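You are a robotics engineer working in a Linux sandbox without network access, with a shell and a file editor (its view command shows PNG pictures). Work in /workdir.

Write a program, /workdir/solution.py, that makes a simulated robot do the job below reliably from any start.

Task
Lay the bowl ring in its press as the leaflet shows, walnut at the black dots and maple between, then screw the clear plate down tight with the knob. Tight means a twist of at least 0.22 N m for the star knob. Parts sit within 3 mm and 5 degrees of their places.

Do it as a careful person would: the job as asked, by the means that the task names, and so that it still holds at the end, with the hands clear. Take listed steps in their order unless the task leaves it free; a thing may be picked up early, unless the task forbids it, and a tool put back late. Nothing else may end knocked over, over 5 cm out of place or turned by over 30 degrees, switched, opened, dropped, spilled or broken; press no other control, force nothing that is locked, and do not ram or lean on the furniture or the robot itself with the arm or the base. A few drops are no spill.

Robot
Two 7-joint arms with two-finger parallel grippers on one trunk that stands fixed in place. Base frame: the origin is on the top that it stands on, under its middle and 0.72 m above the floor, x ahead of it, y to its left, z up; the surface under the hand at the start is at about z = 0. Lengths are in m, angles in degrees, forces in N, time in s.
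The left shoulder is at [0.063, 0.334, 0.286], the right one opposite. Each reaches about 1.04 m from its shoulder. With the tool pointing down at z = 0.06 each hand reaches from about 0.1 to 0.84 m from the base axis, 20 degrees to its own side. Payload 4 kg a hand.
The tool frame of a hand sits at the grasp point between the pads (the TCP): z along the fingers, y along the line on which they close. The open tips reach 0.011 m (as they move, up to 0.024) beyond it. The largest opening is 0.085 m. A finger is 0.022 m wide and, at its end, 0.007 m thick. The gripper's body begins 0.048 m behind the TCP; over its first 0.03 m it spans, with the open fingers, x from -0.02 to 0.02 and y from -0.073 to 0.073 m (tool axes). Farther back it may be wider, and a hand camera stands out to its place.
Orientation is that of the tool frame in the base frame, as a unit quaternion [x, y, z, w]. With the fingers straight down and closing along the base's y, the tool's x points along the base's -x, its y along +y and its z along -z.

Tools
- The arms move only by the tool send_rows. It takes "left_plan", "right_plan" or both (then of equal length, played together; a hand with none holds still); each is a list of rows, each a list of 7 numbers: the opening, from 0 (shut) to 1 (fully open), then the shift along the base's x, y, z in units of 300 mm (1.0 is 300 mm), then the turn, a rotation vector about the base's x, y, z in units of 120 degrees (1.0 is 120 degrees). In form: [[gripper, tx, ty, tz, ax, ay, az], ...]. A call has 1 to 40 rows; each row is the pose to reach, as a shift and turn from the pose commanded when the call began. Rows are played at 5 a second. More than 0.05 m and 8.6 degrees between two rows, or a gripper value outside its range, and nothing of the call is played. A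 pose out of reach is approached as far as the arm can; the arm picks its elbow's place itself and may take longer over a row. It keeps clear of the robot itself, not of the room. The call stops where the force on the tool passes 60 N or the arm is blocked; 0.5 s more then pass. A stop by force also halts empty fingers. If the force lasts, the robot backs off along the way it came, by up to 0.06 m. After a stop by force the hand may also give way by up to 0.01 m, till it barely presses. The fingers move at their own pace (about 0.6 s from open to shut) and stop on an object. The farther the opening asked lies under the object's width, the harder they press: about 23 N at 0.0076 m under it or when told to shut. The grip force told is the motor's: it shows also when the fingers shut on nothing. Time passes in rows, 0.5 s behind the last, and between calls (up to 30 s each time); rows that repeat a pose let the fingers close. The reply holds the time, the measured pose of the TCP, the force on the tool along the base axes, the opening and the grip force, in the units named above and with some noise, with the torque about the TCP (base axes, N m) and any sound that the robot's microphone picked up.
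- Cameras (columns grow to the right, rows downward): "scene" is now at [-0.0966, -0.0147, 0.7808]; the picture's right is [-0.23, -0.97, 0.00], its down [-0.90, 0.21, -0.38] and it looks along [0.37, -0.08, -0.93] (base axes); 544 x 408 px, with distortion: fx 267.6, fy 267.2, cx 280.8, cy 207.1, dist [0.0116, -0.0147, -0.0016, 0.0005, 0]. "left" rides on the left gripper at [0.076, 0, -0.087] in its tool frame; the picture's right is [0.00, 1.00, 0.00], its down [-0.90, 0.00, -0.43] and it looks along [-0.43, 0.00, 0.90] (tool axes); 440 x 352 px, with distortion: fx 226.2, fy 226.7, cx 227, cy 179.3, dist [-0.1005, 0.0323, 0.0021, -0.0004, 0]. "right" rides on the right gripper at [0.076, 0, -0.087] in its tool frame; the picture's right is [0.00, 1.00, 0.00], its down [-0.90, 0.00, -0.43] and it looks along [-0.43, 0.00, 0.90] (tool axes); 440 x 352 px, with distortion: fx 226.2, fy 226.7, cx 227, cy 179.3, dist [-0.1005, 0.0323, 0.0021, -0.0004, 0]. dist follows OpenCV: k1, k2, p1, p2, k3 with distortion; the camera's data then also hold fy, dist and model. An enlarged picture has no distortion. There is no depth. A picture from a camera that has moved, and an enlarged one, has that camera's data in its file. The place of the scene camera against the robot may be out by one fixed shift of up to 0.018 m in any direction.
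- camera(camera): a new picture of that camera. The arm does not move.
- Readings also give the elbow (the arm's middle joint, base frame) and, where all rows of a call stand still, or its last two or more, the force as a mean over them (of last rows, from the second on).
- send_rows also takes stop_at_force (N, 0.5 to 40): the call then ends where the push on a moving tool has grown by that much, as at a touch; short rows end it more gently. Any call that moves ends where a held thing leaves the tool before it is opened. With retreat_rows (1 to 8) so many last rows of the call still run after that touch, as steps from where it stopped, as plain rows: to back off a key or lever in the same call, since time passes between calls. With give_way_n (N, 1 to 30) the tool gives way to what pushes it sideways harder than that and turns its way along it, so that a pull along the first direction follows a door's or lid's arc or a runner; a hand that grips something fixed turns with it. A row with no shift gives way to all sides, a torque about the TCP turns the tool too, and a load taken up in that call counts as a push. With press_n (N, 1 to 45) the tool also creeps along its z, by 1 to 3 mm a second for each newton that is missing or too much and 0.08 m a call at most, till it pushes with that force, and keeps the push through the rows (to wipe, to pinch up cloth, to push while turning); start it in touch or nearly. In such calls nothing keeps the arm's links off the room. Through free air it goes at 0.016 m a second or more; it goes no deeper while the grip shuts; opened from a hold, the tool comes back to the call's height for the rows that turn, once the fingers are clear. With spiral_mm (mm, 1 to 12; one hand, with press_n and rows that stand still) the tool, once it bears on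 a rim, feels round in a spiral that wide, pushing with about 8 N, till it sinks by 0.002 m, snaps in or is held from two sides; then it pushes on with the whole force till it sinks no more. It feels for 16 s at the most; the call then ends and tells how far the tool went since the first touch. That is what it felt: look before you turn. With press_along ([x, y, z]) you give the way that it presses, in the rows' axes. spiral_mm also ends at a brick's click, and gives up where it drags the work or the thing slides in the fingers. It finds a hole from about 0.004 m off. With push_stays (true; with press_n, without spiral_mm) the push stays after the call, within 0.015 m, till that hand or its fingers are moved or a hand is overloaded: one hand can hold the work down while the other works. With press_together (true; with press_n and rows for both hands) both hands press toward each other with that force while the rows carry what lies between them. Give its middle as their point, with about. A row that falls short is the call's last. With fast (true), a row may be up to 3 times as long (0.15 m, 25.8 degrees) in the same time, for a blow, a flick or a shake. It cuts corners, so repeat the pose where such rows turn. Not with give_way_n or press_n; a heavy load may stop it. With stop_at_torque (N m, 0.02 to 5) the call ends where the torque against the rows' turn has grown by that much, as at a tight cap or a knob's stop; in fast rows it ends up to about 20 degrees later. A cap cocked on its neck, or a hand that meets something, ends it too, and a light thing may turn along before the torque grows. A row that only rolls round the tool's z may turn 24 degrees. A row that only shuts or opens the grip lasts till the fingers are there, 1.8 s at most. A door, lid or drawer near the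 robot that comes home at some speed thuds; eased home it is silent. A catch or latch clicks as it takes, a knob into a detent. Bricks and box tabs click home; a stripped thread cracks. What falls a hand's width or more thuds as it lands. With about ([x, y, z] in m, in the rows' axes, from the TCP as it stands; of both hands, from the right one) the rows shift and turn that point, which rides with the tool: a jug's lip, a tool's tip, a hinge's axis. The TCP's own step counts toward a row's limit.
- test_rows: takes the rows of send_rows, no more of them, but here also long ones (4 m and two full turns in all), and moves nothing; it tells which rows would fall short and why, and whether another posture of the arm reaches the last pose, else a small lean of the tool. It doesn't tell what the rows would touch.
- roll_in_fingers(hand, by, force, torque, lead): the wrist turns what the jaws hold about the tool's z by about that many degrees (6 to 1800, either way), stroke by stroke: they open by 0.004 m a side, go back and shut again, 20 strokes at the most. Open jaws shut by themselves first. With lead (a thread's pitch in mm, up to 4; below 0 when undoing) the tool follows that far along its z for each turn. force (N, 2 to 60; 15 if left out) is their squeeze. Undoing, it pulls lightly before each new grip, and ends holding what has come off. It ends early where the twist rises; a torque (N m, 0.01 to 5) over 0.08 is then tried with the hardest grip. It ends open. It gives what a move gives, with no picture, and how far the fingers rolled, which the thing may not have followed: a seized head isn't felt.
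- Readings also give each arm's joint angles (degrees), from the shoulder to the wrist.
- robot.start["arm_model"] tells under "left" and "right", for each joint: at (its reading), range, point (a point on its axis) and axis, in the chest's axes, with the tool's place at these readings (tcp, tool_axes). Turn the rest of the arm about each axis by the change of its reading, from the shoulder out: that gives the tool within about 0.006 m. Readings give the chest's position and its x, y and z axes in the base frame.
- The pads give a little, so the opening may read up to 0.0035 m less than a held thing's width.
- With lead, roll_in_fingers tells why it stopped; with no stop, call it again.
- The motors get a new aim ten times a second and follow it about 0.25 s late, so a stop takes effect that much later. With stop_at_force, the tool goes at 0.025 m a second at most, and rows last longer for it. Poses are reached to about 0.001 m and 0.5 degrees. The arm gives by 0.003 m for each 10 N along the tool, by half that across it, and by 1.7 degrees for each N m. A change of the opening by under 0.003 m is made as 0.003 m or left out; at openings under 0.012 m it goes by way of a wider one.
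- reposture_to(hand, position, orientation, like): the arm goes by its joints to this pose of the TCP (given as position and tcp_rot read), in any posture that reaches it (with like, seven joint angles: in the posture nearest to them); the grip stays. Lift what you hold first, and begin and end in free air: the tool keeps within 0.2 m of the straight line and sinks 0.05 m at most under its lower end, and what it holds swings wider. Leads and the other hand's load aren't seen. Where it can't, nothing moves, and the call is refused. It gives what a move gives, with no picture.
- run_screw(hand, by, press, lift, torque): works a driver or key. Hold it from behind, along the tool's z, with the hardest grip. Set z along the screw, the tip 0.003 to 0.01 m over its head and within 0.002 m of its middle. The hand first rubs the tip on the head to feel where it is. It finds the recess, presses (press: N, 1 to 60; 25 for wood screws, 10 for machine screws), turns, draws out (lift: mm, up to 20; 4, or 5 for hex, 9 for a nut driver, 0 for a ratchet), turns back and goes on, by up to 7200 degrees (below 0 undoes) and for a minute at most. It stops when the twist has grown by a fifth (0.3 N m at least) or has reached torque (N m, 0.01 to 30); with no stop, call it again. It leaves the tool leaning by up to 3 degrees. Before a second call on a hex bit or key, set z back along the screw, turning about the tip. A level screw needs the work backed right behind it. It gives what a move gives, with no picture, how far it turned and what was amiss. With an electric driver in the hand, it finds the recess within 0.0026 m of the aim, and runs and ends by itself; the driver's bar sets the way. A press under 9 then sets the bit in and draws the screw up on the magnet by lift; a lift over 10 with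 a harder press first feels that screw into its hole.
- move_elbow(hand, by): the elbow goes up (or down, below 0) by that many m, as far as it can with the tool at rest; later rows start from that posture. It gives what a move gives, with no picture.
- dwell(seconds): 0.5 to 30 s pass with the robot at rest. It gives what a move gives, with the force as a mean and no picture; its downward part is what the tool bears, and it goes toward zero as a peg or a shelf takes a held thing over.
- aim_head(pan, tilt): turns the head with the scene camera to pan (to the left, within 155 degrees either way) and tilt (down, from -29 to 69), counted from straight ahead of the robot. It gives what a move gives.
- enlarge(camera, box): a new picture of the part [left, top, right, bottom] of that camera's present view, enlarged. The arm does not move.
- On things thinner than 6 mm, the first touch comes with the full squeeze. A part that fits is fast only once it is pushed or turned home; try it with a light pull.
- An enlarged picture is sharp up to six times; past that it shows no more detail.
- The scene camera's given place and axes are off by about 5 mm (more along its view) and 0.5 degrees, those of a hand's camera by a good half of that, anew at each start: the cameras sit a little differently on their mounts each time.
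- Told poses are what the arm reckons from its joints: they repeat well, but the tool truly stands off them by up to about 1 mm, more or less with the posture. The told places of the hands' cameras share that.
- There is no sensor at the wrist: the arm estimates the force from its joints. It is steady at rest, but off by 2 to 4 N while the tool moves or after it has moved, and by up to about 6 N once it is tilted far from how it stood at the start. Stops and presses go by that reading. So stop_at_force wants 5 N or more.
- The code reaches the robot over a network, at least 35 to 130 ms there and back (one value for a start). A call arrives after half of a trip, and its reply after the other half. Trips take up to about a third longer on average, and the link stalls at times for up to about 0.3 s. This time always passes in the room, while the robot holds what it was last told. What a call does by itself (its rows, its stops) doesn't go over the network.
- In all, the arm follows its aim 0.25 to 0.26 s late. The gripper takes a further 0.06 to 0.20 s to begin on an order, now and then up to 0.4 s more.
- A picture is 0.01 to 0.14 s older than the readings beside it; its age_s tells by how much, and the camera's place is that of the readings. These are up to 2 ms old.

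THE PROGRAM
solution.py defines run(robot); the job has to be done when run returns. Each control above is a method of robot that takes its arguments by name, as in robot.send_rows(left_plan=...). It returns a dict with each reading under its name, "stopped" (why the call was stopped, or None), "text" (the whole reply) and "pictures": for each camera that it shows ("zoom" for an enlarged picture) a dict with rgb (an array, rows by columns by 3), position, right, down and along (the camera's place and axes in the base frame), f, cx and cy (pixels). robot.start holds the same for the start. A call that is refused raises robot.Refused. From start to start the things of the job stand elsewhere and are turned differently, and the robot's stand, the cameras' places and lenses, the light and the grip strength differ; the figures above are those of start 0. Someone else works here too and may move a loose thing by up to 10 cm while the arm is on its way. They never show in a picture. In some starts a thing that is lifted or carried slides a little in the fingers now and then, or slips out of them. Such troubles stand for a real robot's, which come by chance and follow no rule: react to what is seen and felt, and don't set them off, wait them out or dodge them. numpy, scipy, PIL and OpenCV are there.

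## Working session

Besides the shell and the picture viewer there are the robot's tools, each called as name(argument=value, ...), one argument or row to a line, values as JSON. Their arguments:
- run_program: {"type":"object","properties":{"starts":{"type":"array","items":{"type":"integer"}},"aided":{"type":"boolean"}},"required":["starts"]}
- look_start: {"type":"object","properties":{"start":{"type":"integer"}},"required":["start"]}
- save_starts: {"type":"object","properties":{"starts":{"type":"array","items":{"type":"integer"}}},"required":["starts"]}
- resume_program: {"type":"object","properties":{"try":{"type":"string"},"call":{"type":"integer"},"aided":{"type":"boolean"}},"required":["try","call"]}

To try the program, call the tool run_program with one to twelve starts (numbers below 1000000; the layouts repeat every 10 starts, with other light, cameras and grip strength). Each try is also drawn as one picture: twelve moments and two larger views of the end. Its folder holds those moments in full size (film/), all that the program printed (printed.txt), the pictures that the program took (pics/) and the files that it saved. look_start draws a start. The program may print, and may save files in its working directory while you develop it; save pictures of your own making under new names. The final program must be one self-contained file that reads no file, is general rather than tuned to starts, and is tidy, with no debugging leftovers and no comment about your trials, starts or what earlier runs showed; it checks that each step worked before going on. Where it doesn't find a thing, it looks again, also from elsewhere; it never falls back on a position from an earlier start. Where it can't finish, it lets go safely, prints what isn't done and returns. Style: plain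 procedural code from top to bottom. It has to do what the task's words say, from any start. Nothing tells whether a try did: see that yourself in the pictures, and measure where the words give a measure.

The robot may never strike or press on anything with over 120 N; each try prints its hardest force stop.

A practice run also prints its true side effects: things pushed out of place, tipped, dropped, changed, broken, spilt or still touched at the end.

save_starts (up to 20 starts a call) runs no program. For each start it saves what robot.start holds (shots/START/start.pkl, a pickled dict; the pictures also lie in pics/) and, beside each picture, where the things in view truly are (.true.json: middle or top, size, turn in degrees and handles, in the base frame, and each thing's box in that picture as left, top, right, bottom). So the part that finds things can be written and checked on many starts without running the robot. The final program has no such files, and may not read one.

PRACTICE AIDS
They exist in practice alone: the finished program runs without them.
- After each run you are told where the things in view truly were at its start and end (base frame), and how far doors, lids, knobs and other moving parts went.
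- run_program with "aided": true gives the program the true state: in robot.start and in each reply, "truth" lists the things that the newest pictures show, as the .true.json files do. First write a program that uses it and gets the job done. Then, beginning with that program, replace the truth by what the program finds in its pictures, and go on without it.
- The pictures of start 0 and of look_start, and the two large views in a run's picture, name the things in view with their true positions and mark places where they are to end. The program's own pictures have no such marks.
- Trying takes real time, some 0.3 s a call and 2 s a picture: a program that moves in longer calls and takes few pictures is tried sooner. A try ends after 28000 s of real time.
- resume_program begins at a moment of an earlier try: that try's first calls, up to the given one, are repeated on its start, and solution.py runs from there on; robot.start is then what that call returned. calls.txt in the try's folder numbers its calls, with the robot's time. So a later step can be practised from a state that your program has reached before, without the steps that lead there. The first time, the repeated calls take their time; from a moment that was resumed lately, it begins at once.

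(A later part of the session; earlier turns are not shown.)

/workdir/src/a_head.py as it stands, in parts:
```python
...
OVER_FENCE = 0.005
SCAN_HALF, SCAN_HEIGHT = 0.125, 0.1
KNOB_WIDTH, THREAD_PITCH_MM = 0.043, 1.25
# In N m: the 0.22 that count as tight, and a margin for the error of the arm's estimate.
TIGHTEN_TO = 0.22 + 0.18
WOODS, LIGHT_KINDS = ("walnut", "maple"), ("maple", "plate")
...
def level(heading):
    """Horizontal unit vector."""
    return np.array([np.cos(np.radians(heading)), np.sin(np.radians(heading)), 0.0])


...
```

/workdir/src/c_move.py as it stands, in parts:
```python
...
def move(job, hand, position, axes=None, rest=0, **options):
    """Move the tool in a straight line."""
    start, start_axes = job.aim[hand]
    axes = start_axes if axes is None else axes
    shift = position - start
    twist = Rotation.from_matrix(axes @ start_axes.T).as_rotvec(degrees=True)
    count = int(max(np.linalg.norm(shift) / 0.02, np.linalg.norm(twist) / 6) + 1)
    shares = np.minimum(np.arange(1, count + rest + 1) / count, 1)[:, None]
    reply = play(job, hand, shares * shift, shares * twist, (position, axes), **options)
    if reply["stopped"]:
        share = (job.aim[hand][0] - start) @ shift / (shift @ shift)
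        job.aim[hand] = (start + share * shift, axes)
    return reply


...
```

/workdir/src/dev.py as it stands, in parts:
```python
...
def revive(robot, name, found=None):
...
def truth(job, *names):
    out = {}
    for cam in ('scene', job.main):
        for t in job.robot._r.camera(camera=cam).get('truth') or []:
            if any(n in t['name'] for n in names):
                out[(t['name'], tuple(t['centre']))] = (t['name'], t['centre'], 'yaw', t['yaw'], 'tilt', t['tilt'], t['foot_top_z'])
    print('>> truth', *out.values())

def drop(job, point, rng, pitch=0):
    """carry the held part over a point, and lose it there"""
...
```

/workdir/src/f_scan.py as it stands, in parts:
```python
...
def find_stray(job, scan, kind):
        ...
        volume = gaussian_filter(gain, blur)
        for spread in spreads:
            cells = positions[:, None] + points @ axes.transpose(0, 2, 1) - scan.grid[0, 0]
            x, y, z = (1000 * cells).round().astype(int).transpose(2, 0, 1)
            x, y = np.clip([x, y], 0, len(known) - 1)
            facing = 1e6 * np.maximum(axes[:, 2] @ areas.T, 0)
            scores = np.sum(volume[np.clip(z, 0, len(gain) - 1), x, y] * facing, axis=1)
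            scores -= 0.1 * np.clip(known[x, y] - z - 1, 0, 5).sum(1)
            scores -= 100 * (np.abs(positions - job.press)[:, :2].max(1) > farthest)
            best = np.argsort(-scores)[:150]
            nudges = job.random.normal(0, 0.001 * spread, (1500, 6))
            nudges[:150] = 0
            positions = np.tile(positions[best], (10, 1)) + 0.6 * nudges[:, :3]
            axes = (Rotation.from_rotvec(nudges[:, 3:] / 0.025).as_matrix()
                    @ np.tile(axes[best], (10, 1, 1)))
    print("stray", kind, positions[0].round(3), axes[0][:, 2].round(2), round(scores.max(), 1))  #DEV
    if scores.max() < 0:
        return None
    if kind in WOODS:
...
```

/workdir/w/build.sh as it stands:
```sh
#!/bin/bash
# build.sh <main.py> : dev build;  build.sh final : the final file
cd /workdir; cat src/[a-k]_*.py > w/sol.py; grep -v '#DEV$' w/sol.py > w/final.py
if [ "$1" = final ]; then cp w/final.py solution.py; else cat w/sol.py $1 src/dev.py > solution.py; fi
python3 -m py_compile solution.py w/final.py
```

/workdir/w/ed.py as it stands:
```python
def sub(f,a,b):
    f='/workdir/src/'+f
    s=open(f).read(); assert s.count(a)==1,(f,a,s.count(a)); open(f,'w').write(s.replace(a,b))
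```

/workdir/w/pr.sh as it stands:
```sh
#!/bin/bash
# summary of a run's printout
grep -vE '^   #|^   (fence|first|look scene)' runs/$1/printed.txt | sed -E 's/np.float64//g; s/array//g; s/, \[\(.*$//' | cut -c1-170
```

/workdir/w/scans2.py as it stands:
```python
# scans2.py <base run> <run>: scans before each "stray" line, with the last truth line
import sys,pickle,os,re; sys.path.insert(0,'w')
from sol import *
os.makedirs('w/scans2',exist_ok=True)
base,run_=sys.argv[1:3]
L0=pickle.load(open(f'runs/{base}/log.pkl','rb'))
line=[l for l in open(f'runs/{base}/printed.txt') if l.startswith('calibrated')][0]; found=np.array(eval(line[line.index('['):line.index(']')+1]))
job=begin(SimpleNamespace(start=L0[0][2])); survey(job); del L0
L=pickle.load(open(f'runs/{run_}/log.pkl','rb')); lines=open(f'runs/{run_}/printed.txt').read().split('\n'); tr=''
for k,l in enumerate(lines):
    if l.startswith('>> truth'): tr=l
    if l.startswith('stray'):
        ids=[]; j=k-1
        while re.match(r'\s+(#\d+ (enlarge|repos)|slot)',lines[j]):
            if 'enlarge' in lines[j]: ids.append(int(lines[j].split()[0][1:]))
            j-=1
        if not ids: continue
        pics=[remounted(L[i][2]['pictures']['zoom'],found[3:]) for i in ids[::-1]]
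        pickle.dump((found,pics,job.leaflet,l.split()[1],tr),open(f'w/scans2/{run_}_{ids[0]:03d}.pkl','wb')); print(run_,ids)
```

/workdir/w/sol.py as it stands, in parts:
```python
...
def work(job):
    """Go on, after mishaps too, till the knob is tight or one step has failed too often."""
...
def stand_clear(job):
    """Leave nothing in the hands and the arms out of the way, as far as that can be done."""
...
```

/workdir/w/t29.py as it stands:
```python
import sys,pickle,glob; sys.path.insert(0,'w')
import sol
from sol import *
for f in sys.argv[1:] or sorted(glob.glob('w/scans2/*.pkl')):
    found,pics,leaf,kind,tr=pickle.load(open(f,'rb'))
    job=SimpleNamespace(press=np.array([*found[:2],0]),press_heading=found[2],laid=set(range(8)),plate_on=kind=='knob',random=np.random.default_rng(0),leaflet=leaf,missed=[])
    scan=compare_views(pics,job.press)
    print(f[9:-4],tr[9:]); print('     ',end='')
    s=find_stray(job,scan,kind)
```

```bash
cd /workdir && python3 - <<'E'
import sys; sys.path.insert(0,'w')
from ed import sub
sub('f_scan.py','''            scores -= 100 * (np.abs(positions - job.press)[:, :2].max(1) > farthest)
''','''            scores -= 100 * (np.abs(positions - job.press)[:, :2].max(1) > farthest)
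            scores -= 100 * (kind == "plate") * (np.abs(axes[:, 2, 2]) < level(PLATE_TILT)[0])
''')
sub('a_head.py','''SCAN_HALF, SCAN_HEIGHT = 0.125, 0.1
''','''SCAN_HALF, SCAN_HEIGHT = 0.125, 0.1
# How steeply a dropped plate can lean on the press.
PLATE_TILT = 40
''')
E
w/build.sh src/x0.py; python3 w/scans2.py 031_start9 036_start9 >/dev/null; python3 w/t29.py
```

```text
034_start9_029 ('star knob', [0.246, -0.03, 0.012], 'yaw', -19.0, 'tilt', 0, [0.0, 0.023])
     stray knob [0.207 0.208 0.072] [-0.54  0.84 -0.  ] -16.0
034_start9_059 ('star knob', [0.188, 0.197, 0.065], 'yaw', 12.0, 'tilt', 38, [0.038, 0.091])
     stray knob [0.187 0.2   0.065] [ 0.33 -0.56 -0.76] 48.8
034_start9_087 ('star knob', [0.17, 0.32, 0.012], 'yaw', 9.0, 'tilt', 0, [0.0, 0.023])
     stray knob [0.174 0.255 0.066] [1.   0.08 0.  ] -13.9
034_start9_127 ('star knob', [0.146, 0.166, 0.062], 'yaw', 30.0, 'tilt', 0, [0.05, 0.073])
     stray knob [0.144 0.166 0.061] [-0.4   0.23  0.89] 50.4
034_start9_153 ('star knob', [0.172, -0.001, 0.012], 'yaw', 70.0, 'tilt', 0, [0.0, 0.023])
     stray knob [0.175 0.003 0.043] [ 0.93  0.   -0.38] -62.5
034_start9_177 ('star knob', [0.121, 0.126, 0.03], 'yaw', 38.0, 'tilt', 0, [0.018, 0.041])
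     stray knob [0.117 0.126 0.034] [-0.59 -0.12  0.8 ] 49.7
034_start9_275 ('star knob', [0.121, 0.126, 0.03], 'yaw', 38.0, 'tilt', 0, [0.018, 0.041])
     stray knob [0.117 0.125 0.033] [-0.57 -0.13  0.81] 49.7
034_start9_304 ('star knob', [0.147, 0.01, 0.012], 'yaw', -37.0, 'tilt', 0, [0.0, 0.023])
     stray knob [0.148 0.004 0.02 ] [-0.53  0.01  0.85] -46.9
036_start9_049 ('press plate', [0.32, 0.22, 0.035], 'yaw', -140.0, 'tilt', 17, [-0.001, 0.07])
     stray plate [0.323 0.22  0.037] [-0.26 -0.27 -0.93] 9.8
036_start9_078 ('press plate', [0.301, -0.159, 0.014], 'yaw', -57.0, 'tilt', 0, [0.0, 0.028])
     stray plate [0.15  0.207 0.033] [-0.52  0.36  0.77] -13.7
036_start9_109 ('press plate', [0.314, 0.123, 0.038], 'yaw', -18.0, 'tilt', 22, [-0.007, 0.084])
     stray plate [0.314 0.123 0.043] [-0.38  0.02 -0.93] 40.4
036_start9_136 ('press plate', [0.371, -0.258, 0.014], 'yaw', -17.0, 'tilt', 0, [0.0, 0.028])
     stray plate [0.151 0.209 0.033] [-0.35  0.51  0.78] -8.9
036_start9_161 ('press plate', [0.047, 0.126, 0.023], 'yaw', 100.0, 'tilt', 8, [-0.002, 0.048])
     stray plate [0.152 0.209 0.033] [-0.34  0.53  0.77] -10.4
036_start9_210 ('press plate', [0.206, -0.01, 0.023], 'yaw', -23.0, 'tilt', 8, [-0.003, 0.05])
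     stray plate [0.15  0.207 0.033] [ 0.51 -0.38 -0.77] -9.9
```

```bash
cd /workdir && grep -nE -A3 '^   depth' runs/030_start12/printed.txt | grep -E 'depth|#' | cut -c1-90 | awk 'NR%4==1||NR%4==0'; grep -n Mishap runs/030_start12/printed.txt
```

```text
69:   depth 0.007
72-   #44 send_ 82.6s l [0.3094, -0.2002, 0.1234] [-1.3, -1.0, -0.6] 0.0336 0.1 [63, 46, -
92:   depth 0.0069
95-   #61 send_ 118.8s l [0.2594, -0.1498, 0.1235] [-1.1, -2.6, -0.4] 0.0336 0.1 [67, 38, 
131:   depth 0.0069
134-   #92 send_ 179.0s l [0.2095, -0.1994, 0.1238] [-1.6, -2.1, -0.2] 0.0336 0.1 [73, 42,
153:   depth 0.007
156-   #109 send_ 211.3s l [0.2589, -0.2499, 0.1216] [-0.2, -1.0, 0.7] 0.0336 0.1 [71, 50,
198:   depth 0.0067
201-   #146 send_ 294.4s l [0.2945, -0.1644, 0.1225] [-1.0, -1.9, 0.1] 0.0336 0.0 [61, 42,
220:   depth 0.0073
223-   #163 send_ 338.9s l [0.2237, -0.1644, 0.124] [-1.1, -2.0, -0.9] 0.0336 0.1 [69, 38,
242:   depth 0.0072
245-   #180 send_ 369.9s l [0.2238, -0.2352, 0.1229] [-0.4, -1.5, 0.9] 0.0336 0.1 [71, 47,
303:   depth 0.0072
306-   #227 send_ 467.0s l [0.2946, -0.235, 0.1229] [-0.4, -2.0, 2.2] 0.0336 0.0 [65, 50, 
```

```bash
cd /workdir && cat > src/x14.py <<'E'


def run(robot):
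    job = revive(robot, '030_start12')
    job.laid = {0, 2, 4, 6, 1, 3}
    rng = np.random.default_rng(5)
    plan = {'maple': [0.05, 0.02, 0.075], 'plate': [], 'knob': [0.04, 0.06]}
    real_fetch = fetch
    press = job.press.copy()
    def faulty(job, kind, slot=None):
        real_fetch(job, kind, slot)
        if kind == 'plate' and not hasattr(job, 'off'):
            job.off = True
            job.press = press + 0.003 * level(40)
        if not plan.get(kind): return
        r = plan[kind].pop(0); print('>> DROP', r)
        drop(job, job.press + r * level(rng.uniform(0, 360)), rng)
    globals()['fetch'] = faulty
    real_let_go = let_go
    def lg(job, gap=0.012):
        job.press = press; real_let_go(job, gap)
    globals()['let_go'] = lg
    real_aside = set_aside
    def aside(job):
        k = job.held.part.kind; real_aside(job); truth(job, k)
    globals()['set_aside'] = aside
    try: work(job)
    except Done: print('DONE')
    stand_clear(job)
E
w/build.sh src/x14.py
```

```text
(no output)
```

resume_program(
  try="030_start12",
  call=163,
  aided=true,
)

```text
start 12: the program crashed; ended at 1093 s after 371 calls; force stops 0; side effects: br plate is still touched; picture: runs/037_start12/film.png
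truly, at the start (base frame, m): walnut segment middle [0.483, 0.088, 0.011], turned -104.0 degrees; walnut segment middle [0.1, -0.238, 0.011], turned 102.0 degrees; maple segment middle [0.271, 0.056, 0.011], turned -138.0 degrees; walnut segment middle [0.107, -0.156, 0.011], turned 178.0 degrees; maple segment middle [0.413, -0.322, 0.011], turned 45.0 degrees; walnut segment middle [0.388, -0.225, 0.011], turned -17.0 degrees; maple segment middle [0.423, 0.006, 0.011], turned -104.0 degrees; press plate middle [0.239, 0.202, 0.014], turned -95.0 degrees; star knob middle [0.178, -0.378, 0.012], turned -98.0 degrees; bowl ring leaflet middle [0.564, -0.321, 0.133], turned -90.0 degrees; long maple strip middle [0.51, -0.7, 0.011], turned 18.0 degrees
truly, at the end (base frame, m): walnut segment middle [0.26, -0.251, 0.029], turned 180.0 degrees; maple segment middle [0.295, -0.236, 0.029], turned -135.0 degrees; walnut segment middle [0.21, -0.2, 0.029], turned 90.0 degrees; maple segment middle [0.225, -0.164, 0.029], turned 45.0 degrees; walnut segment middle [0.26, -0.149, 0.029], turned 0.0 degrees; maple segment middle [0.295, -0.164, 0.029], turned -45.0 degrees; walnut segment middle [0.31, -0.2, 0.029], turned -90.0 degrees; maple segment middle [0.225, -0.236, 0.029], turned 135.0 degrees; press plate middle [0.26, -0.2, 0.054], turned -140.0 degrees; star knob middle [0.178, -0.378, 0.012], turned -98.0 degrees; bowl ring leaflet middle [0.564, -0.321, 0.133], turned -90.0 degrees
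   #351 send_ 1074.6s l [0.2303, 0.0805, 0.0638] [-0.1, -2.8, 3.1] 0.0489 0.1 [55, 26, 0, 131, 0, 22, -71]
   #352 send_ 1076.3s l [0.23, 0.0809, 0.0379] [-0.3, -2.4, 2.6] 0.0489 0.0 [55, 30, 0, 132, 0, 17, -71]
   #353 send_ 1077.8s l [0.23, 0.0809, 0.0379] [-1.3, -2.0, 2.2] 0.0356 40.7 [55, 30, 0, 133, 0, 16, -71]
   #354 send_ 1079.3s l [0.2304, 0.0806, 0.0503] [-0.2, -3.3, -2.1] 0.0356 40.4 [55, 28, 0, 132, 0, 19, -71]
   #355 send_ 1080.9s l [0.23, 0.0803, 0.1365] [1.3, 0.1, -1.7] 0.0356 40.7 [55, 14, 0, 126, 0, 38, -71]
   #356 repos 1084.0s l [0.2615, -0.1978, 0.1357] [1.0, -0.6, 0.6] 0.0356 40.7 [68, 43, 0, 74, 0, 62, -39]
   #357 send_ 1084.8s l [0.2619, -0.1984, 0.1239] [-0.7, -1.0, 1.2] 0.0356 41.4 [68, 44, 0, 75, 0, 60, -39]
   #358 send_ 1086.3s l [0.2622, -0.1989, 0.1137] [-0.4, -0.9, 0.7] 0.0356 40.9 [68, 44, 0, 75, 0, 59, -39] stopped in row 2 (left hand): the force on the tool changed by as much as was asked; the commanded pose now lies on the row's line, as far along as the tool got
   #359 send_ 1092.8s l [0.2599, -0.2009, 0.078] [1.2, -1.2, 1.3] 0.0356 41.1 [69, 47, 0, 77, 0, 54, -39] the left tool went since the first touch: [-0.0019, -0.0025, -0.0359] stopped in row 4 (left hand): it sank and bears again, or is held from two sides; the commanded pose is now the measured one
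solution.py:352: RuntimeWarning: invalid value encountered in scalar divide
  share = (job.aim[hand][0] - start) @ shift / (shift @ shift)
real 750
Traceback (most recent call last):
  File "solution.py", line 1792, in run
    _run(p)
    ~~~~^^^
  File "solution.py", line 1763, in run
    try: work(job)
         ~~~~^^^^^
  File "solution.py", line 1695, in work
    next_step(job)
    ~~~~~~~~~^^^^^
  File "solution.py", line 1664, in next_step
    lay_plate(job)
    ~~~~~~~~~^^^^^
  File "solution.py", line 1575, in lay_plate
    height = lower(job, tool_pose(job, hand)[0], hang + RING_TOP - 0.004)
  File "solution.py", line 1466, in lower
    move(job, job.main, place * [1, 1, 0] + up(height), stop_at_force=8)
    ~~~~^^^^^^^^^^^^^^^^^^^^^^^^^^^^^^^^^^^^^^^^^^^^^^^^^^^^^^^^^^^^^^^^
  File "solution.py", line 348, in move
    count = int(max(np.linalg.norm(shift) / 0.02, np.linalg.norm(twist) / 6) + 1)
ValueError: cannot convert float NaN to integer
```

```bash
cd /workdir && w/pr.sh 037_start12 | grep -v '^   slot'; grep stopped runs/037_start12/printed.txt | grep -v 'changed by as much' | cut -c1-300
```

```text
grasp maple left 0 [ 0.97 -0.24  0.  ] 0.028 True 0.0 1.6
   look left maple [0.424 0.006] ('maple', ([0.4225, 0.0062, 0.011 ]), (-103.8), ([0., 0., 1.]), (0.74)
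>> DROP 0.05
>> truth ('maple segment', [0.185, -0.573, 0.011], 'yaw', -154.0, 'tilt', 0, [0.0, 0.022]) ('maple segment', [0.225, -0.164, 0.029], 'yaw', 45.0, 'tilt', 0, [0.018, 0.04]
Mishap: INJECTED drop.
stray maple [ 0.177 -0.128  0.056] [ 0.47 -0.88 -0.  ] -18.5
grasp maple right 13 [ 0.48  0.88 -0.  ] 0.028 False 0.0 9.7
   look right maple [ 0.296 -0.415] ('maple', ([ 0.2956, -0.414 ,  0.011 ]), (-209.2), ([0., 0., 1.]), (0.79), [])
   set aside at [ 0.29  -0.04   0.011] [0. 0. 1.]
>> truth ('maple segment', [0.185, -0.573, 0.011], 'yaw', -154.0, 'tilt', 0, [0.0, 0.022]) ('maple segment', [0.225, -0.164, 0.029], 'yaw', 45.0, 'tilt', 0, [0.018, 0.04]
grasp maple left 0 [ 0.49  0.87 -0.  ] 0.028 True 0.0 1.5
   look left maple [ 0.29  -0.041] ('maple', ([ 0.2899, -0.0402,  0.011 ]), (-209.2), ([0., 0., 1.]), (0.74), [])
>> DROP 0.02
>> truth ('maple segment', [0.185, -0.573, 0.011], 'yaw', -154.0, 'tilt', 0, [0.0, 0.022]) ('maple segment', [0.225, -0.164, 0.029], 'yaw', 45.0, 'tilt', 0, [0.018, 0.04]
Mishap: INJECTED drop.
stray maple [ 0.224 -0.111  0.044] [ 0.41 -0.91 -0.  ] -18.5
grasp maple left 0 [-0.64  0.77  0.  ] 0.028 True 0.0 2.2
   look left maple [ 0.361 -0.038] ('maple', ([ 0.361, -0.039,  0.011]), (38.7), ([0., 0., 1.]), (0.75), [])
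>> DROP 0.075
>> truth ('maple segment', [0.185, -0.573, 0.011], 'yaw', -154.0, 'tilt', 0, [0.0, 0.022]) ('maple segment', [0.225, -0.164, 0.029], 'yaw', 45.0, 'tilt', 0, [0.018, 0.04]
Mishap: INJECTED drop.
stray maple [ 0.369 -0.233  0.029] [-0.02 -0.93  0.37] 29.5
grasp maple left 0 [-0.02 -0.93  0.37] 0.022 False 0.0 8.9
   set aside at [ 0.47 -0.06  0.02] [0.53 0.22 0.82]
>> truth ('maple segment', [0.185, -0.573, 0.011], 'yaw', -154.0, 'tilt', 0, [0.0, 0.022]) ('maple segment', [0.225, -0.164, 0.029], 'yaw', 45.0, 'tilt', 0, [0.018, 0.04]
Mishap: the maple lay astray on the press.
stray maple [ 0.206 -0.131  0.042] [ 1.    0.07 -0.  ] -17.7
grasp maple left 26 [-0.81 -0.59  0.  ] 0.052 False 0.0 13.2
   look left maple [ 0.481 -0.071] ('maple', ([ 0.4801, -0.0696,  0.014 ]), (-115.4), ([ 1., -0.,  0.]), (0.75)
   set aside at [ 0.47  -0.06   0.015] [0.34 0.   0.94]
Mishap: stopped (left hand): the held thing left the tool; the commanded pose is now the measured one.
stray maple [ 0.2   -0.118  0.055] [-0.57  0.82  0.  ] -18.6
grasp maple left 0 [0.18 0.98 0.  ] 0.028 True 0.0 2.4
   look left maple [0.439 0.011] ('maple', ([0.4383, 0.0098, 0.011 ]), (-10.0), ([0., 0., 1.]), (0.72), [])
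Mishap: stopped in row 4 (left hand): the held thing left the tool; the commanded pose is now the measured one.
grasp maple left 0 [-0.14 -0.99 -0.  ] 0.028 True 0.0 2.2
   look left maple [0.436 0.012] ('maple', ([0.4363, 0.011 , 0.011 ]), (-8.0), ([0., 0., 1.]), (0.74), [])
   depth 0.007
   look right maple [ 0.184 -0.573] ('maple', ([ 0.184 , -0.5722,  0.011 ]), (-154.1), ([0., 0., 1.]), (0.74)
grasp maple right 0 [ 0.44 -0.9   0.  ] 0.028 False 0.0 7.3
   look right maple [ 0.186 -0.573] ('maple', ([ 0.1844, -0.5727,  0.011 ]), (-153.6), ([0., 0., 1.]), (0.7)
   set aside at [ 0.21  -0.04   0.011] [0. 0. 1.]
Mishap: stopped (right hand): the held thing left the tool; the commanded pose is now the measured one.
stray maple [ 0.205 -0.143  0.042] [-0.36  0.93  0.  ] -18.3
grasp maple left 0 [ 0.88 -0.47  0.  ] 0.028 True 0.0 1.7
   look left maple [ 0.208 -0.042] ('maple', ([ 0.2072, -0.0411,  0.011 ]), (-118.3), ([0., 0., 1.]), (0.73), [])
Mishap: the maple was not between the fingers.
grasp maple left 0 [ 0.87 -0.49  0.  ] 0.028 True 0.0 1.4
   look left maple [0.263 0.005] ('maple', ([0.262 , 0.0054, 0.011 ]), (-119.5), ([0., 0., 1.]), (0.74), [])
   depth 0.0071
grasp plate right 0 [ 0.76 -0.65 -0.  ] 0.036 False 0.0 7.5
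   look right plate [0.236 0.201] ('plate', ([0.2382, 0.2031, 0.019 ]), (-92.3), ([0., 0., 1.]), (0.76)
   set aside at [0.23  0.08  0.019] [0. 0. 1.]
>> truth ('press plate', [0.23, 0.08, 0.014], 'yaw', -94.0, 'tilt', 0, [0.0, 0.028])
grasp plate left 0 [ 0.22 -0.98 -0.  ] 0.036 True 0.0 0.5
   look left plate [0.227 0.08 ] ('plate', ([0.2302, 0.0807, 0.019 ]), (-88.4), ([0., 0., 1.]), (0.77)
solution.py:352: RuntimeWarning: invalid value encountered in scalar divide
  share = (job.aim[hand][0] - start) @ shift / (shift @ shift)
real 750
Traceback (most recent call last):
  File "solution.py", line 1792, in run
    _run(p)
    ~~~~^^^
  File "solution.py", line 1763, in run
    try: work(job)
         ~~~~^^^^^
  File "solution.py", line 1695, in work
    next_step(job)
    ~~~~~~~~~^^^^^
  File "solution.py", line 1664, in next_step
    lay_plate(job)
    ~~~~~~~~~^^^^^
  File "solution.py", line 1575, in lay_plate
    height = lower(job, tool_pose(job, hand)[0], hang + RING_TOP - 0.004)
  File "solution.py", line 1466, in lower
    move(job, job.main, place * [1, 1, 0] + up(height), stop_at_force=8)
    ~~~~^^^^^^^^^^^^^^^^^^^^^^^^^^^^^^^^^^^^^^^^^^^^^^^^^^^^^^^^^^^^^^^^
  File "solution.py", line 348, in move
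    count = int(max(np.linalg.norm(shift) / 0.02, np.linalg.norm(twist) / 6) + 1)
ValueError: cannot convert float NaN to integer
   #168 repos 680.8s l [0.369, -0.0811, 0.1813] [-0.1, -1.4, 1.5] 0.0125 0.1 [47, 24, -2, 103, -7, 35, 18] heard: thud stopped (left hand): the held thing left the tool; the commanded pose is now the measured one
Mishap: stopped (left hand): the held thing left the tool; the commanded pose is now the measured one.
   #199 send_ 743.5s l [0.4382, 0.0103, 0.1099] [0.1, 0.2, 1.9] 0.0125 0.0 [39, 37, -1, 92, 1, 50, 148] stopped in row 4 (left hand): the held thing left the tool; the commanded pose is now the measured one
Mishap: stopped in row 4 (left hand): the held thing left the tool; the commanded pose is now the measured one.
   #249 repos 845.0s r [0.2095, -0.0404, 0.1317] [1.3, -0.3, -0.7] 0.0136 0.1 [59, 17, -3, 123, 1, 38, 2] heard: thud stopped (right hand): the held thing left the tool; the commanded pose is now the measured one
Mishap: stopped (right hand): the held thing left the tool; the commanded pose is now the measured one.
   #359 send_ 1092.8s l [0.2599, -0.2009, 0.078] [1.2, -1.2, 1.3] 0.0356 41.1 [69, 47, 0, 77, 0, 54, -39] the left tool went since the first touch: [-0.0019, -0.0025, -0.0359] stopped in row 4 (left hand): it sank and bears again, or is held from two sides; the commanded pose is now the measured one
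```

```bash
cd /workdir && python3 - <<'E'
import sys; sys.path.insert(0,'w')
from ed import sub
sub('c_move.py','''    if reply["stopped"]:
        share''','''    if reply["stopped"] and shift.any():
        share''')
E
grep -n 'look left plate' -B4 runs/037_start12/printed.txt | cut -c1-120; tail -25 runs/037_start12/calls.txt | head -16
cat > src/x15.py <<'E'


def run(robot):
    job = revive(robot, '030_start12')
    job.laid = set(range(8))
    rng = np.random.default_rng(6)
    plan = {'plate': [], 'knob': [0.045, 0.06, 0.035]}
    real_fetch = fetch
    press = job.press.copy()
    def faulty(job, kind, slot=None):
        real_fetch(job, kind, slot)
        if kind == 'plate' and not hasattr(job, 'off'):
            job.off = True
            job.press = press + 0.003 * level(40)
        if not plan.get(kind): return
        r = plan[kind].pop(0); print('>> DROP', r)
        drop(job, job.press + r * level(rng.uniform(0, 360)), rng)
    globals()['fetch'] = faulty
    real_let_go = let_go
    def lg(job, gap=0.012):
        job.press = press; real_let_go(job, gap)
    globals()['let_go'] = lg
    real_aside = set_aside
    def aside(job):
        k = job.held.part.kind; real_aside(job); truth(job, k)
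    globals()['set_aside'] = aside
    try: work(job)
    except Done: print('DONE')
    stand_clear(job)
E
w/build.sh src/x15.py
```

```text
515-   #347 repos 1065.3s l [0.1147, 0.5072, 0.2392] [0.4, 0.2, 2.6] 0.0489 0.0 [-59, -13, 10, 131, 2, 61, -53]
516-   #348 repos 1071.0s l [0.1868, 0.1447, 0.1984] [-0.8, -0.2, 4.1] 0.0489 0.1 [49, -9, -6, 137, 0, 42, -68]
517-   #349 repos 1072.9s l [0.2302, 0.08, 0.1249] [-1.8, 0.1, 2.1] 0.0489 0.1 [54, 16, -1, 127, 0, 35, -69]
518-   #350 enlarge 
519:   look left plate [0.227 0.08 ] ('plate', array([0.2302, 0.0807, 0.019 ]), np.float64(-88.4), array([0., 0., 1.]), 
510 1042.0 s camera
511 1044.1 s reposture_to
512 1045.6 s send_rows
513 1047.4 s send_rows
514 1048.8 s send_rows
515 1050.3 s send_rows
516 1050.4 s camera
517 1050.5 s camera
518 1054.6 s reposture_to
519 1058.3 s reposture_to
520 1060.2 s reposture_to
521 1061.8 s send_rows
522 1065.3 s reposture_to
523 1071.0 s reposture_to
524 1072.9 s reposture_to
525 1073.0 s enlarge
```

resume_program(
  try="037_start12",
  call=524,
  aided=true,
)

```text
start 12: the program crashed; ended at 2697 s after 844 calls; force stops 0; side effects: br knob on the floor; picture: runs/038_start12/film.png
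truly, at the start (base frame, m): walnut segment middle [0.483, 0.088, 0.011], turned -104.0 degrees; walnut segment middle [0.1, -0.238, 0.011], turned 102.0 degrees; maple segment middle [0.271, 0.056, 0.011], turned -138.0 degrees; walnut segment middle [0.107, -0.156, 0.011], turned 178.0 degrees; maple segment middle [0.413, -0.322, 0.011], turned 45.0 degrees; walnut segment middle [0.388, -0.225, 0.011], turned -17.0 degrees; maple segment middle [0.423, 0.006, 0.011], turned -104.0 degrees; press plate middle [0.239, 0.202, 0.014], turned -95.0 degrees; star knob middle [0.178, -0.378, 0.012], turned -98.0 degrees; bowl ring leaflet middle [0.564, -0.321, 0.133], turned -90.0 degrees; long maple strip middle [0.51, -0.7, 0.011], turned 18.0 degrees
truly, at the end (base frame, m): walnut segment middle [0.259, -0.25, 0.029], turned -180.0 degrees; maple segment middle [0.238, -0.319, 0.011], turned -119.0 degrees; walnut segment middle [0.21, -0.201, 0.029], turned 90.0 degrees; maple segment middle [0.225, -0.164, 0.029], turned 45.0 degrees; walnut segment middle [0.26, -0.149, 0.029], turned 0.0 degrees; maple segment middle [0.295, -0.164, 0.029], turned -46.0 degrees; maple segment middle [0.319, -0.014, 0.019], turned 161.0 degrees; press plate middle [0.259, -0.2, 0.054], turned -133.0 degrees; star knob middle [0.489, -2.814, -0.698], turned 109.0 degrees; long walnut strip middle [0.52, 0.3, 0.011], turned -22.0 degrees
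2687.0s r [-0.0002, 0.1301, 0.1605] [1.2, -0.2, -1.1] 0.0853 0.1 [97, 29, 0, 95, 0, 54, 23]
   #825 repos 2689.7s r [0.3042, 0.0196, 0.2448] [1.6, -1.7, -0.1] 0.0853 0.1 [59, 29, 3, 80, 1, 84, 34]
   #826 repos 2692.4s r [0.3999, 0.2503, 0.1603] [-0.3, -2.0, 0.9] 0.0853 0.0 [59, 58, 1, 37, -1, 83, 31]
   #827 camera 
   #828 send_ 2693.7s r [0.4001, 0.2498, 0.1597] [0.6, -0.8, 0.2] 0.0853 0.0 [59, 58, 1, 37, -1, 83, 31]
   #829 repos 2695.8s r [0.2267, 0.4027, 0.1499] [-0.7, 0.3, -1.2] 0.0853 0.1 [70, 60, 0, 38, -15, 67, 53]
   #830 camera 
   #831 enlarge 
   look right maple [0.021 0.268] ('maple', array([0.0229, 0.2659, 0.011 ]), np.float64(-63.2), array([0., 0., 1.]), np.float64(0.15), [('maple', 0.11), ('maple', 0.1), ('maple', 0.1)])
   look right maple [0.045 0.29 ] ('maple', array([0.0457, 0.289 , 0.011 ]), np.float64(-62.4), array([0., 0., 1.]), np.float64(0.18), [('maple', 0.14), ('maple', 0.13), ('maple', 0.1)])
   look right maple [0.07  0.315] None
   #832 enlarge 
   look right maple [0.021 0.268] None
   look right maple [0.045 0.29 ] ('maple', array([0.047 , 0.2902, 0.011 ]), np.float64(-62.8), array([0., 0., 1.]), np.float64(0.18), [('maple', 0.14), ('maple', 0.14), ('maple', 0.1)])
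   look right maple [0.07  0.315] ('maple', array([0.0512, 0.2953, 0.011 ]), np.float64(-62.8), array([0., 0., 1.]), np.float64(0.18), [('maple', 0.14), ('maple', 0.14), ('maple', 0.11)])
Mishap: no loose knob is in sight.
real 1708
Traceback (most recent call last):
  File "solution.py", line 1792, in run
    _run(p)
    ~~~~^^^
  File "solution.py", line 1763, in run
    try: work(job)
         ~~~~^^^^^
  File "solution.py", line 1695, in work
    next_step(job)
    ~~~~~~~~~^^^^^
  File "solution.py", line 1666, in next_step
    start_knob(job)
    ~~~~~~~~~~^^^^^
  File "solution.py", line 1590, in start_knob
    fetch(job, "knob")
    ~~~~~^^^^^^^^^^^^^
  File "solution.py", line 1747, in faulty
    real_fetch(job, kind, slot)
    ~~~~~~~~~~^^^^^^^^^^^^^^^^^
  File "solution.py", line 1454, in fetch
    grasp = plan_grasp(job, find_part(job, kind), slot)
                            ~~~~~~~~~^^^^^^^^^^^
  File "solution.py", line 1161, in find_part
    raise Trouble(f"no loose {kind} is in sight")
<run_path>.Trouble: no loose knob is in sight
```

```bash
cd /workdir && w/pr.sh 038_start12 | grep -vE '^   (slot|look)' | head -60; sed -n 1,60p runs/038_start12/printed.txt | cut -c1-220
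```

```text
grasp plate left 0 [-0.69  0.72  0.  ] 0.036 True 0.0 0.5
   plate at -0.0004
   gap plate [ 0.     -0.0004 -0.0001] 4.6 0.62
grasp knob left 13 [-0.4   0.92  0.  ] 0.043 False 0.0 8.0
Mishap: the knob was not between the fingers.
grasp knob right 39 [-0.09  1.    0.  ] 0.043 False 0.0 12.0
   set aside at [ 0.11  -0.22   0.017] [ 0. -0.  1.]
>> truth ('star knob', [0.11, -0.219, 0.012], 'yaw', -20.0, 'tilt', 0, [0.0, 0.023])
grasp knob left 0 [0.91 0.42 0.  ] 0.043 True 0.0 3.0
Mishap: the knob did not come along.
stray knob [ 0.112 -0.215  0.042] [-0.02  0.95  0.31] -67.1
grasp knob left 0 [ 0.23 -0.97 -0.  ] 0.043 True 0.0 3.7
>> DROP 0.045
>> truth ('star knob', [0.219, -0.209, 0.062], 'yaw', -45.0, 'tilt', 0, [0.05, 0.073])
Mishap: INJECTED drop.
stray knob [ 0.217 -0.209  0.064] [-0.5  -0.06  0.86] 49.3
grasp knob left 0 [-0.21 -0.96 -0.19] 0.043 False 1.5 9.6
   set aside at [ 0.11  -0.2    0.016] [-0.  0.  1.]
>> truth ('star knob', [0.108, -0.198, 0.015], 'yaw', 28.0, 'tilt', 38, [-0.012, 0.041])
Mishap: the knob lay astray on the press.
stray knob [ 0.115 -0.195  0.045] [0.   0.98 0.22] -70.6
grasp knob left 0 [0.82 0.57 0.  ] 0.043 True 0.0 0.4
Mishap: the knob lies differently now.
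grasp knob left 0 [-0.85 -0.44  0.3 ] 0.043 False 1.1 10.1
   set aside at [ 0.15  -0.06   0.016] [-0. -0.  1.]
>> truth ('star knob', [0.15, -0.059, 0.012], 'yaw', 112.0, 'tilt', 0, [0.0, 0.023])
grasp knob left 0 [-0.1 -1.  -0. ] 0.043 True 0.0 0.2
>> DROP 0.06
>> truth ('star knob', [0.289, -0.251, 0.062], 'yaw', 106.0, 'tilt', 0, [0.05, 0.073])
Mishap: INJECTED drop.
stray knob [ 0.288 -0.252  0.062] [ 0.24 -0.44  0.86] 49.9
grasp knob left 0 [-0.93  0.16  0.34] 0.043 False 0.0 8.5
   set aside at [ 0.11  -0.18   0.017] [ 0. -0.  1.]
>> truth ('star knob', [0.112, -0.179, 0.014], 'yaw', 19.0, 'tilt', 38, [-0.012, 0.041])
Mishap: the knob lay astray on the press.
stray knob [ 0.116 -0.179  0.03 ] [ 0.01 -0.93 -0.38] -61.0
grasp knob left 0 [ 0.2  -0.98 -0.  ] 0.043 True 0.0 0.3
Mishap: the knob lies differently now.
grasp knob left 0 [ 0.8  -0.6  -0.11] 0.043 False 0.0 7.4
   set aside at [ 0.11  -0.16   0.016] [ 0. -0.  1.]
Mishap: stopped (left hand): the held thing left the tool; the commanded pose is now the measured one.
stray knob [ 0.169 -0.154  0.068] [ 0.66 -0.75 -0.  ] -16.0
Mishap: no loose knob is in sight.
stray knob [ 0.207 -0.305  0.059] [ 0.84  0.54 -0.  ] -16.0
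Mishap: no loose knob is in sight.
stray knob [ 0.275 -0.245  0.094] [0.83 0.56 0.  ] -16.0
Mishap: no loose knob is in sight.
stray knob [ 0.201 -0.223  0.088] [ 0.78 -0.62  0.  ] -16.0
Mishap: no loose knob is in sight.
stray knob [ 0.157 -0.238  0.086] [-0.54  0.84 -0.  ] -16.0
Mishap: no loose knob is in sight.
stray knob [ 0.362 -0.146  0.036] [-0.99  0.15  0.  ] -16.0
Mishap: no loose knob is in sight.
real 1708
Traceback (most recent call last):
  File "solution.py", line 1792, in run
   #1 repos 1078.9s l [0.2966, 0.2186, 0.2669] [0.5, -2.8, 0.0] 0.0491 0.0 [-57, -9, -70, 116, -9, 66, -46]
grasp plate left 0 [-0.69  0.72  0.  ] 0.036 True 0.0 0.5
   #12 send_ 1089.9s l [0.06, 0.6924, 0.2679] [1.2, 0.3, 2.0] 0.0491 0.1 [-90, 9, 0, 103, 0, 66, 0]
   #13 repos 1092.4s l [0.3358, 0.4692, 0.236] [0.1, -1.3, 1.7] 0.0491 0.1 [-52, 6, -27, 114, 3, 59, 10]
   #14 repos 1097.8s l [0.2317, 0.1056, 0.1252] [1.7, -0.1, 3.2] 0.0491 0.1 [49, 14, -3, 130, 1, 35, 81]
   #15 enlarge 
   look left plate [0.235 0.104] ('plate', array([0.232 , 0.1012, 0.019 ]), np.float64(-95.2), array([0., 0., 1.]), np.float64(0.73), [('maple', 0.33)])
   #16 send_ 1099.6s l [0.2317, 0.1015, 0.0635] [-0.2, 0.8, 2.6] 0.0491 0.1 [50, 25, -3, 134, 4, 20, 82]
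   #17 send_ 1101.2s l [0.232, 0.1015, 0.0374] [-1.1, -1.4, 3.8] 0.0491 0.1 [51, 29, -2, 136, 5, 14, 81]
   #18 send_ 1102.6s l [0.232, 0.1015, 0.0375] [-0.3, -1.2, 2.6] 0.0351 40.7 [51, 29, -2, 136, 5, 14, 81]
   #19 send_ 1104.2s l [0.2318, 0.1015, 0.05] [-0.9, -0.5, -1.2] 0.0351 41.2 [50, 27, -2, 135, 5, 17, 81]
   #20 send_ 1105.8s l [0.2316, 0.101, 0.1363] [1.6, 0.2, -1.4] 0.0351 40.6 [49, 13, -4, 129, 1, 37, 85]
   #21 repos 1109.0s l [0.2615, -0.1979, 0.1357] [0.1, 0.3, -0.2] 0.0351 40.9 [67, 43, -3, 74, 2, 62, 109]
   #22 send_ 1109.8s l [0.2621, -0.1977, 0.1237] [-0.3, -0.9, 1.1] 0.0351 41.2 [67, 44, -3, 75, 2, 60, 109]
   #23 send_ 1111.3s l [0.2619, -0.1986, 0.1135] [0.3, -1.4, 0.5] 0.0351 40.5 [67, 44, -3, 76, 3, 58, 108] stopped in row 2 (left hand): the force on the tool changed by as much as was asked; the commanded pose now lies 
   #24 send_ 1117.8s l [0.2601, -0.2005, 0.0776] [0.3, 0.7, 1.2] 0.0351 40.7 [67, 47, -4, 78, 4, 54, 107] the left tool went since the first touch: [-0.002, -0.0019, -0.0358] stopped in row 4 (left hand): it sank and bea
   #25 send_ 1118.9s l [0.26, -0.2007, 0.0776] [0.3, 0.1, 1.7] 0.0351 41.1 [67, 47, -4, 78, 4, 54, 107] stopped in row 1 (left hand): the force on the tool changed by as much as was asked; the commanded pose now lies on 
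   plate at -0.0004
   #26 send_ 1120.2s l [0.26, -0.2008, 0.0777] [0.4, -0.2, 3.4] 0.0476 0.1 [67, 47, -4, 77, 4, 54, 107]
   #27 send_ 1121.4s l [0.2601, -0.2007, 0.1257] [1.1, -2.2, 0.6] 0.0476 0.0 [66, 44, -5, 75, 4, 60, 107]
   #28 send_ 1122.2s l [0.2595, -0.2, 0.1254] [-0.7, -1.6, 1.8] 0.0476 0.0 [66, 44, -5, 75, 4, 60, 107]
   #29 enlarge 
   gap plate [ 0.     -0.0004 -0.0001] 4.6 0.62
grasp knob left 13 [-0.4   0.92  0.  ] 0.043 False 0.0 8.0
   #30 send_ 1124.3s l [0.2595, -0.1999, 0.1249] [-0.4, -1.9, 1.9] 0.0568 0.0 [66, 44, -5, 75, 4, 60, 107]
   #31 repos 1127.4s l [0.2011, -0.3748, 0.125] [-0.1, -0.5, 1.8] 0.0568 0.0 [72, 69, -4, 22, -8, 86, 83]
   #32 enlarge 
   look left knob [ 0.178 -0.377] ('knob', array([ 0.1767, -0.3781,  0.0165]), np.float64(-68.0), array([0., 0., 1.]), np.float64(0.81), [('knob', 0.41), ('knob', 0.65), ('knob', 0.65), ('knob', 0.64)])
   #33 send_ 1130.1s l [0.1859, -0.3747, 0.0577] [-0.2, -3.5, 1.7] 0.0568 0.1 [73, 71, -2, 30, -11, 77, 85]
   #34 send_ 1131.7s l [0.1797, -0.377, 0.032] [-0.8, -1.6, 1.7] 0.0568 0.1 [74, 72, -2, 31, -11, 74, 85]
   #35 send_ 1133.3s l [0.18, -0.3766, 0.0326] [-0.4, -2.4, 1.9] 0.0136 0.2 [74, 72, -2, 31, -11, 74, 85]
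   #36 send_ 1134.8s l [0.18, -0.3765, 0.0326] [-0.4, -2.4, 1.9] 0.0256 0.1 [74, 72, -2, 31, -11, 74, 85]
   #37 send_ 1135.8s l [0.1877, -0.3733, 0.0662] [-0.3, -1.7, 0.3] 0.0256 0.1 [73, 70, -2, 30, -10, 77, 85]
   #38 send_ 1137.0s l [0.187, -0.3738, 0.1236] [0.5, 0.2, 2.4] 0.0256 0.0 [73, 68, -2, 24, -10, 86, 83]
Mishap: the knob was not between the fingers.
   #39 repos 1138.9s l [0.3406, -0.2999, 0.2032] [-0.1, -1.9, 3.0] 0.0256 0.1 [63, 51, -2, 46, -1, 72, 73]
   #40 repos 1142.8s l [0.2336, 0.1361, 0.2843] [0.1, -2.6, 0.9] 0.0256 0.0 [-4, -5, -47, 114, -4, 69, 9]
   #41 repos 1148.9s l [0.1981, 0.6278, 0.2546] [1.1, -2.6, 1.9] 0.0256 0.0 [-124, 24, -80, 108, 25, 69, 8]
   #42 repos 1153.3s l [0.0602, 0.6922, 0.2684] [1.6, -1.0, 1.5] 0.0256 0.1 [-88, 10, 2, 102, 0, 67, 0]
```

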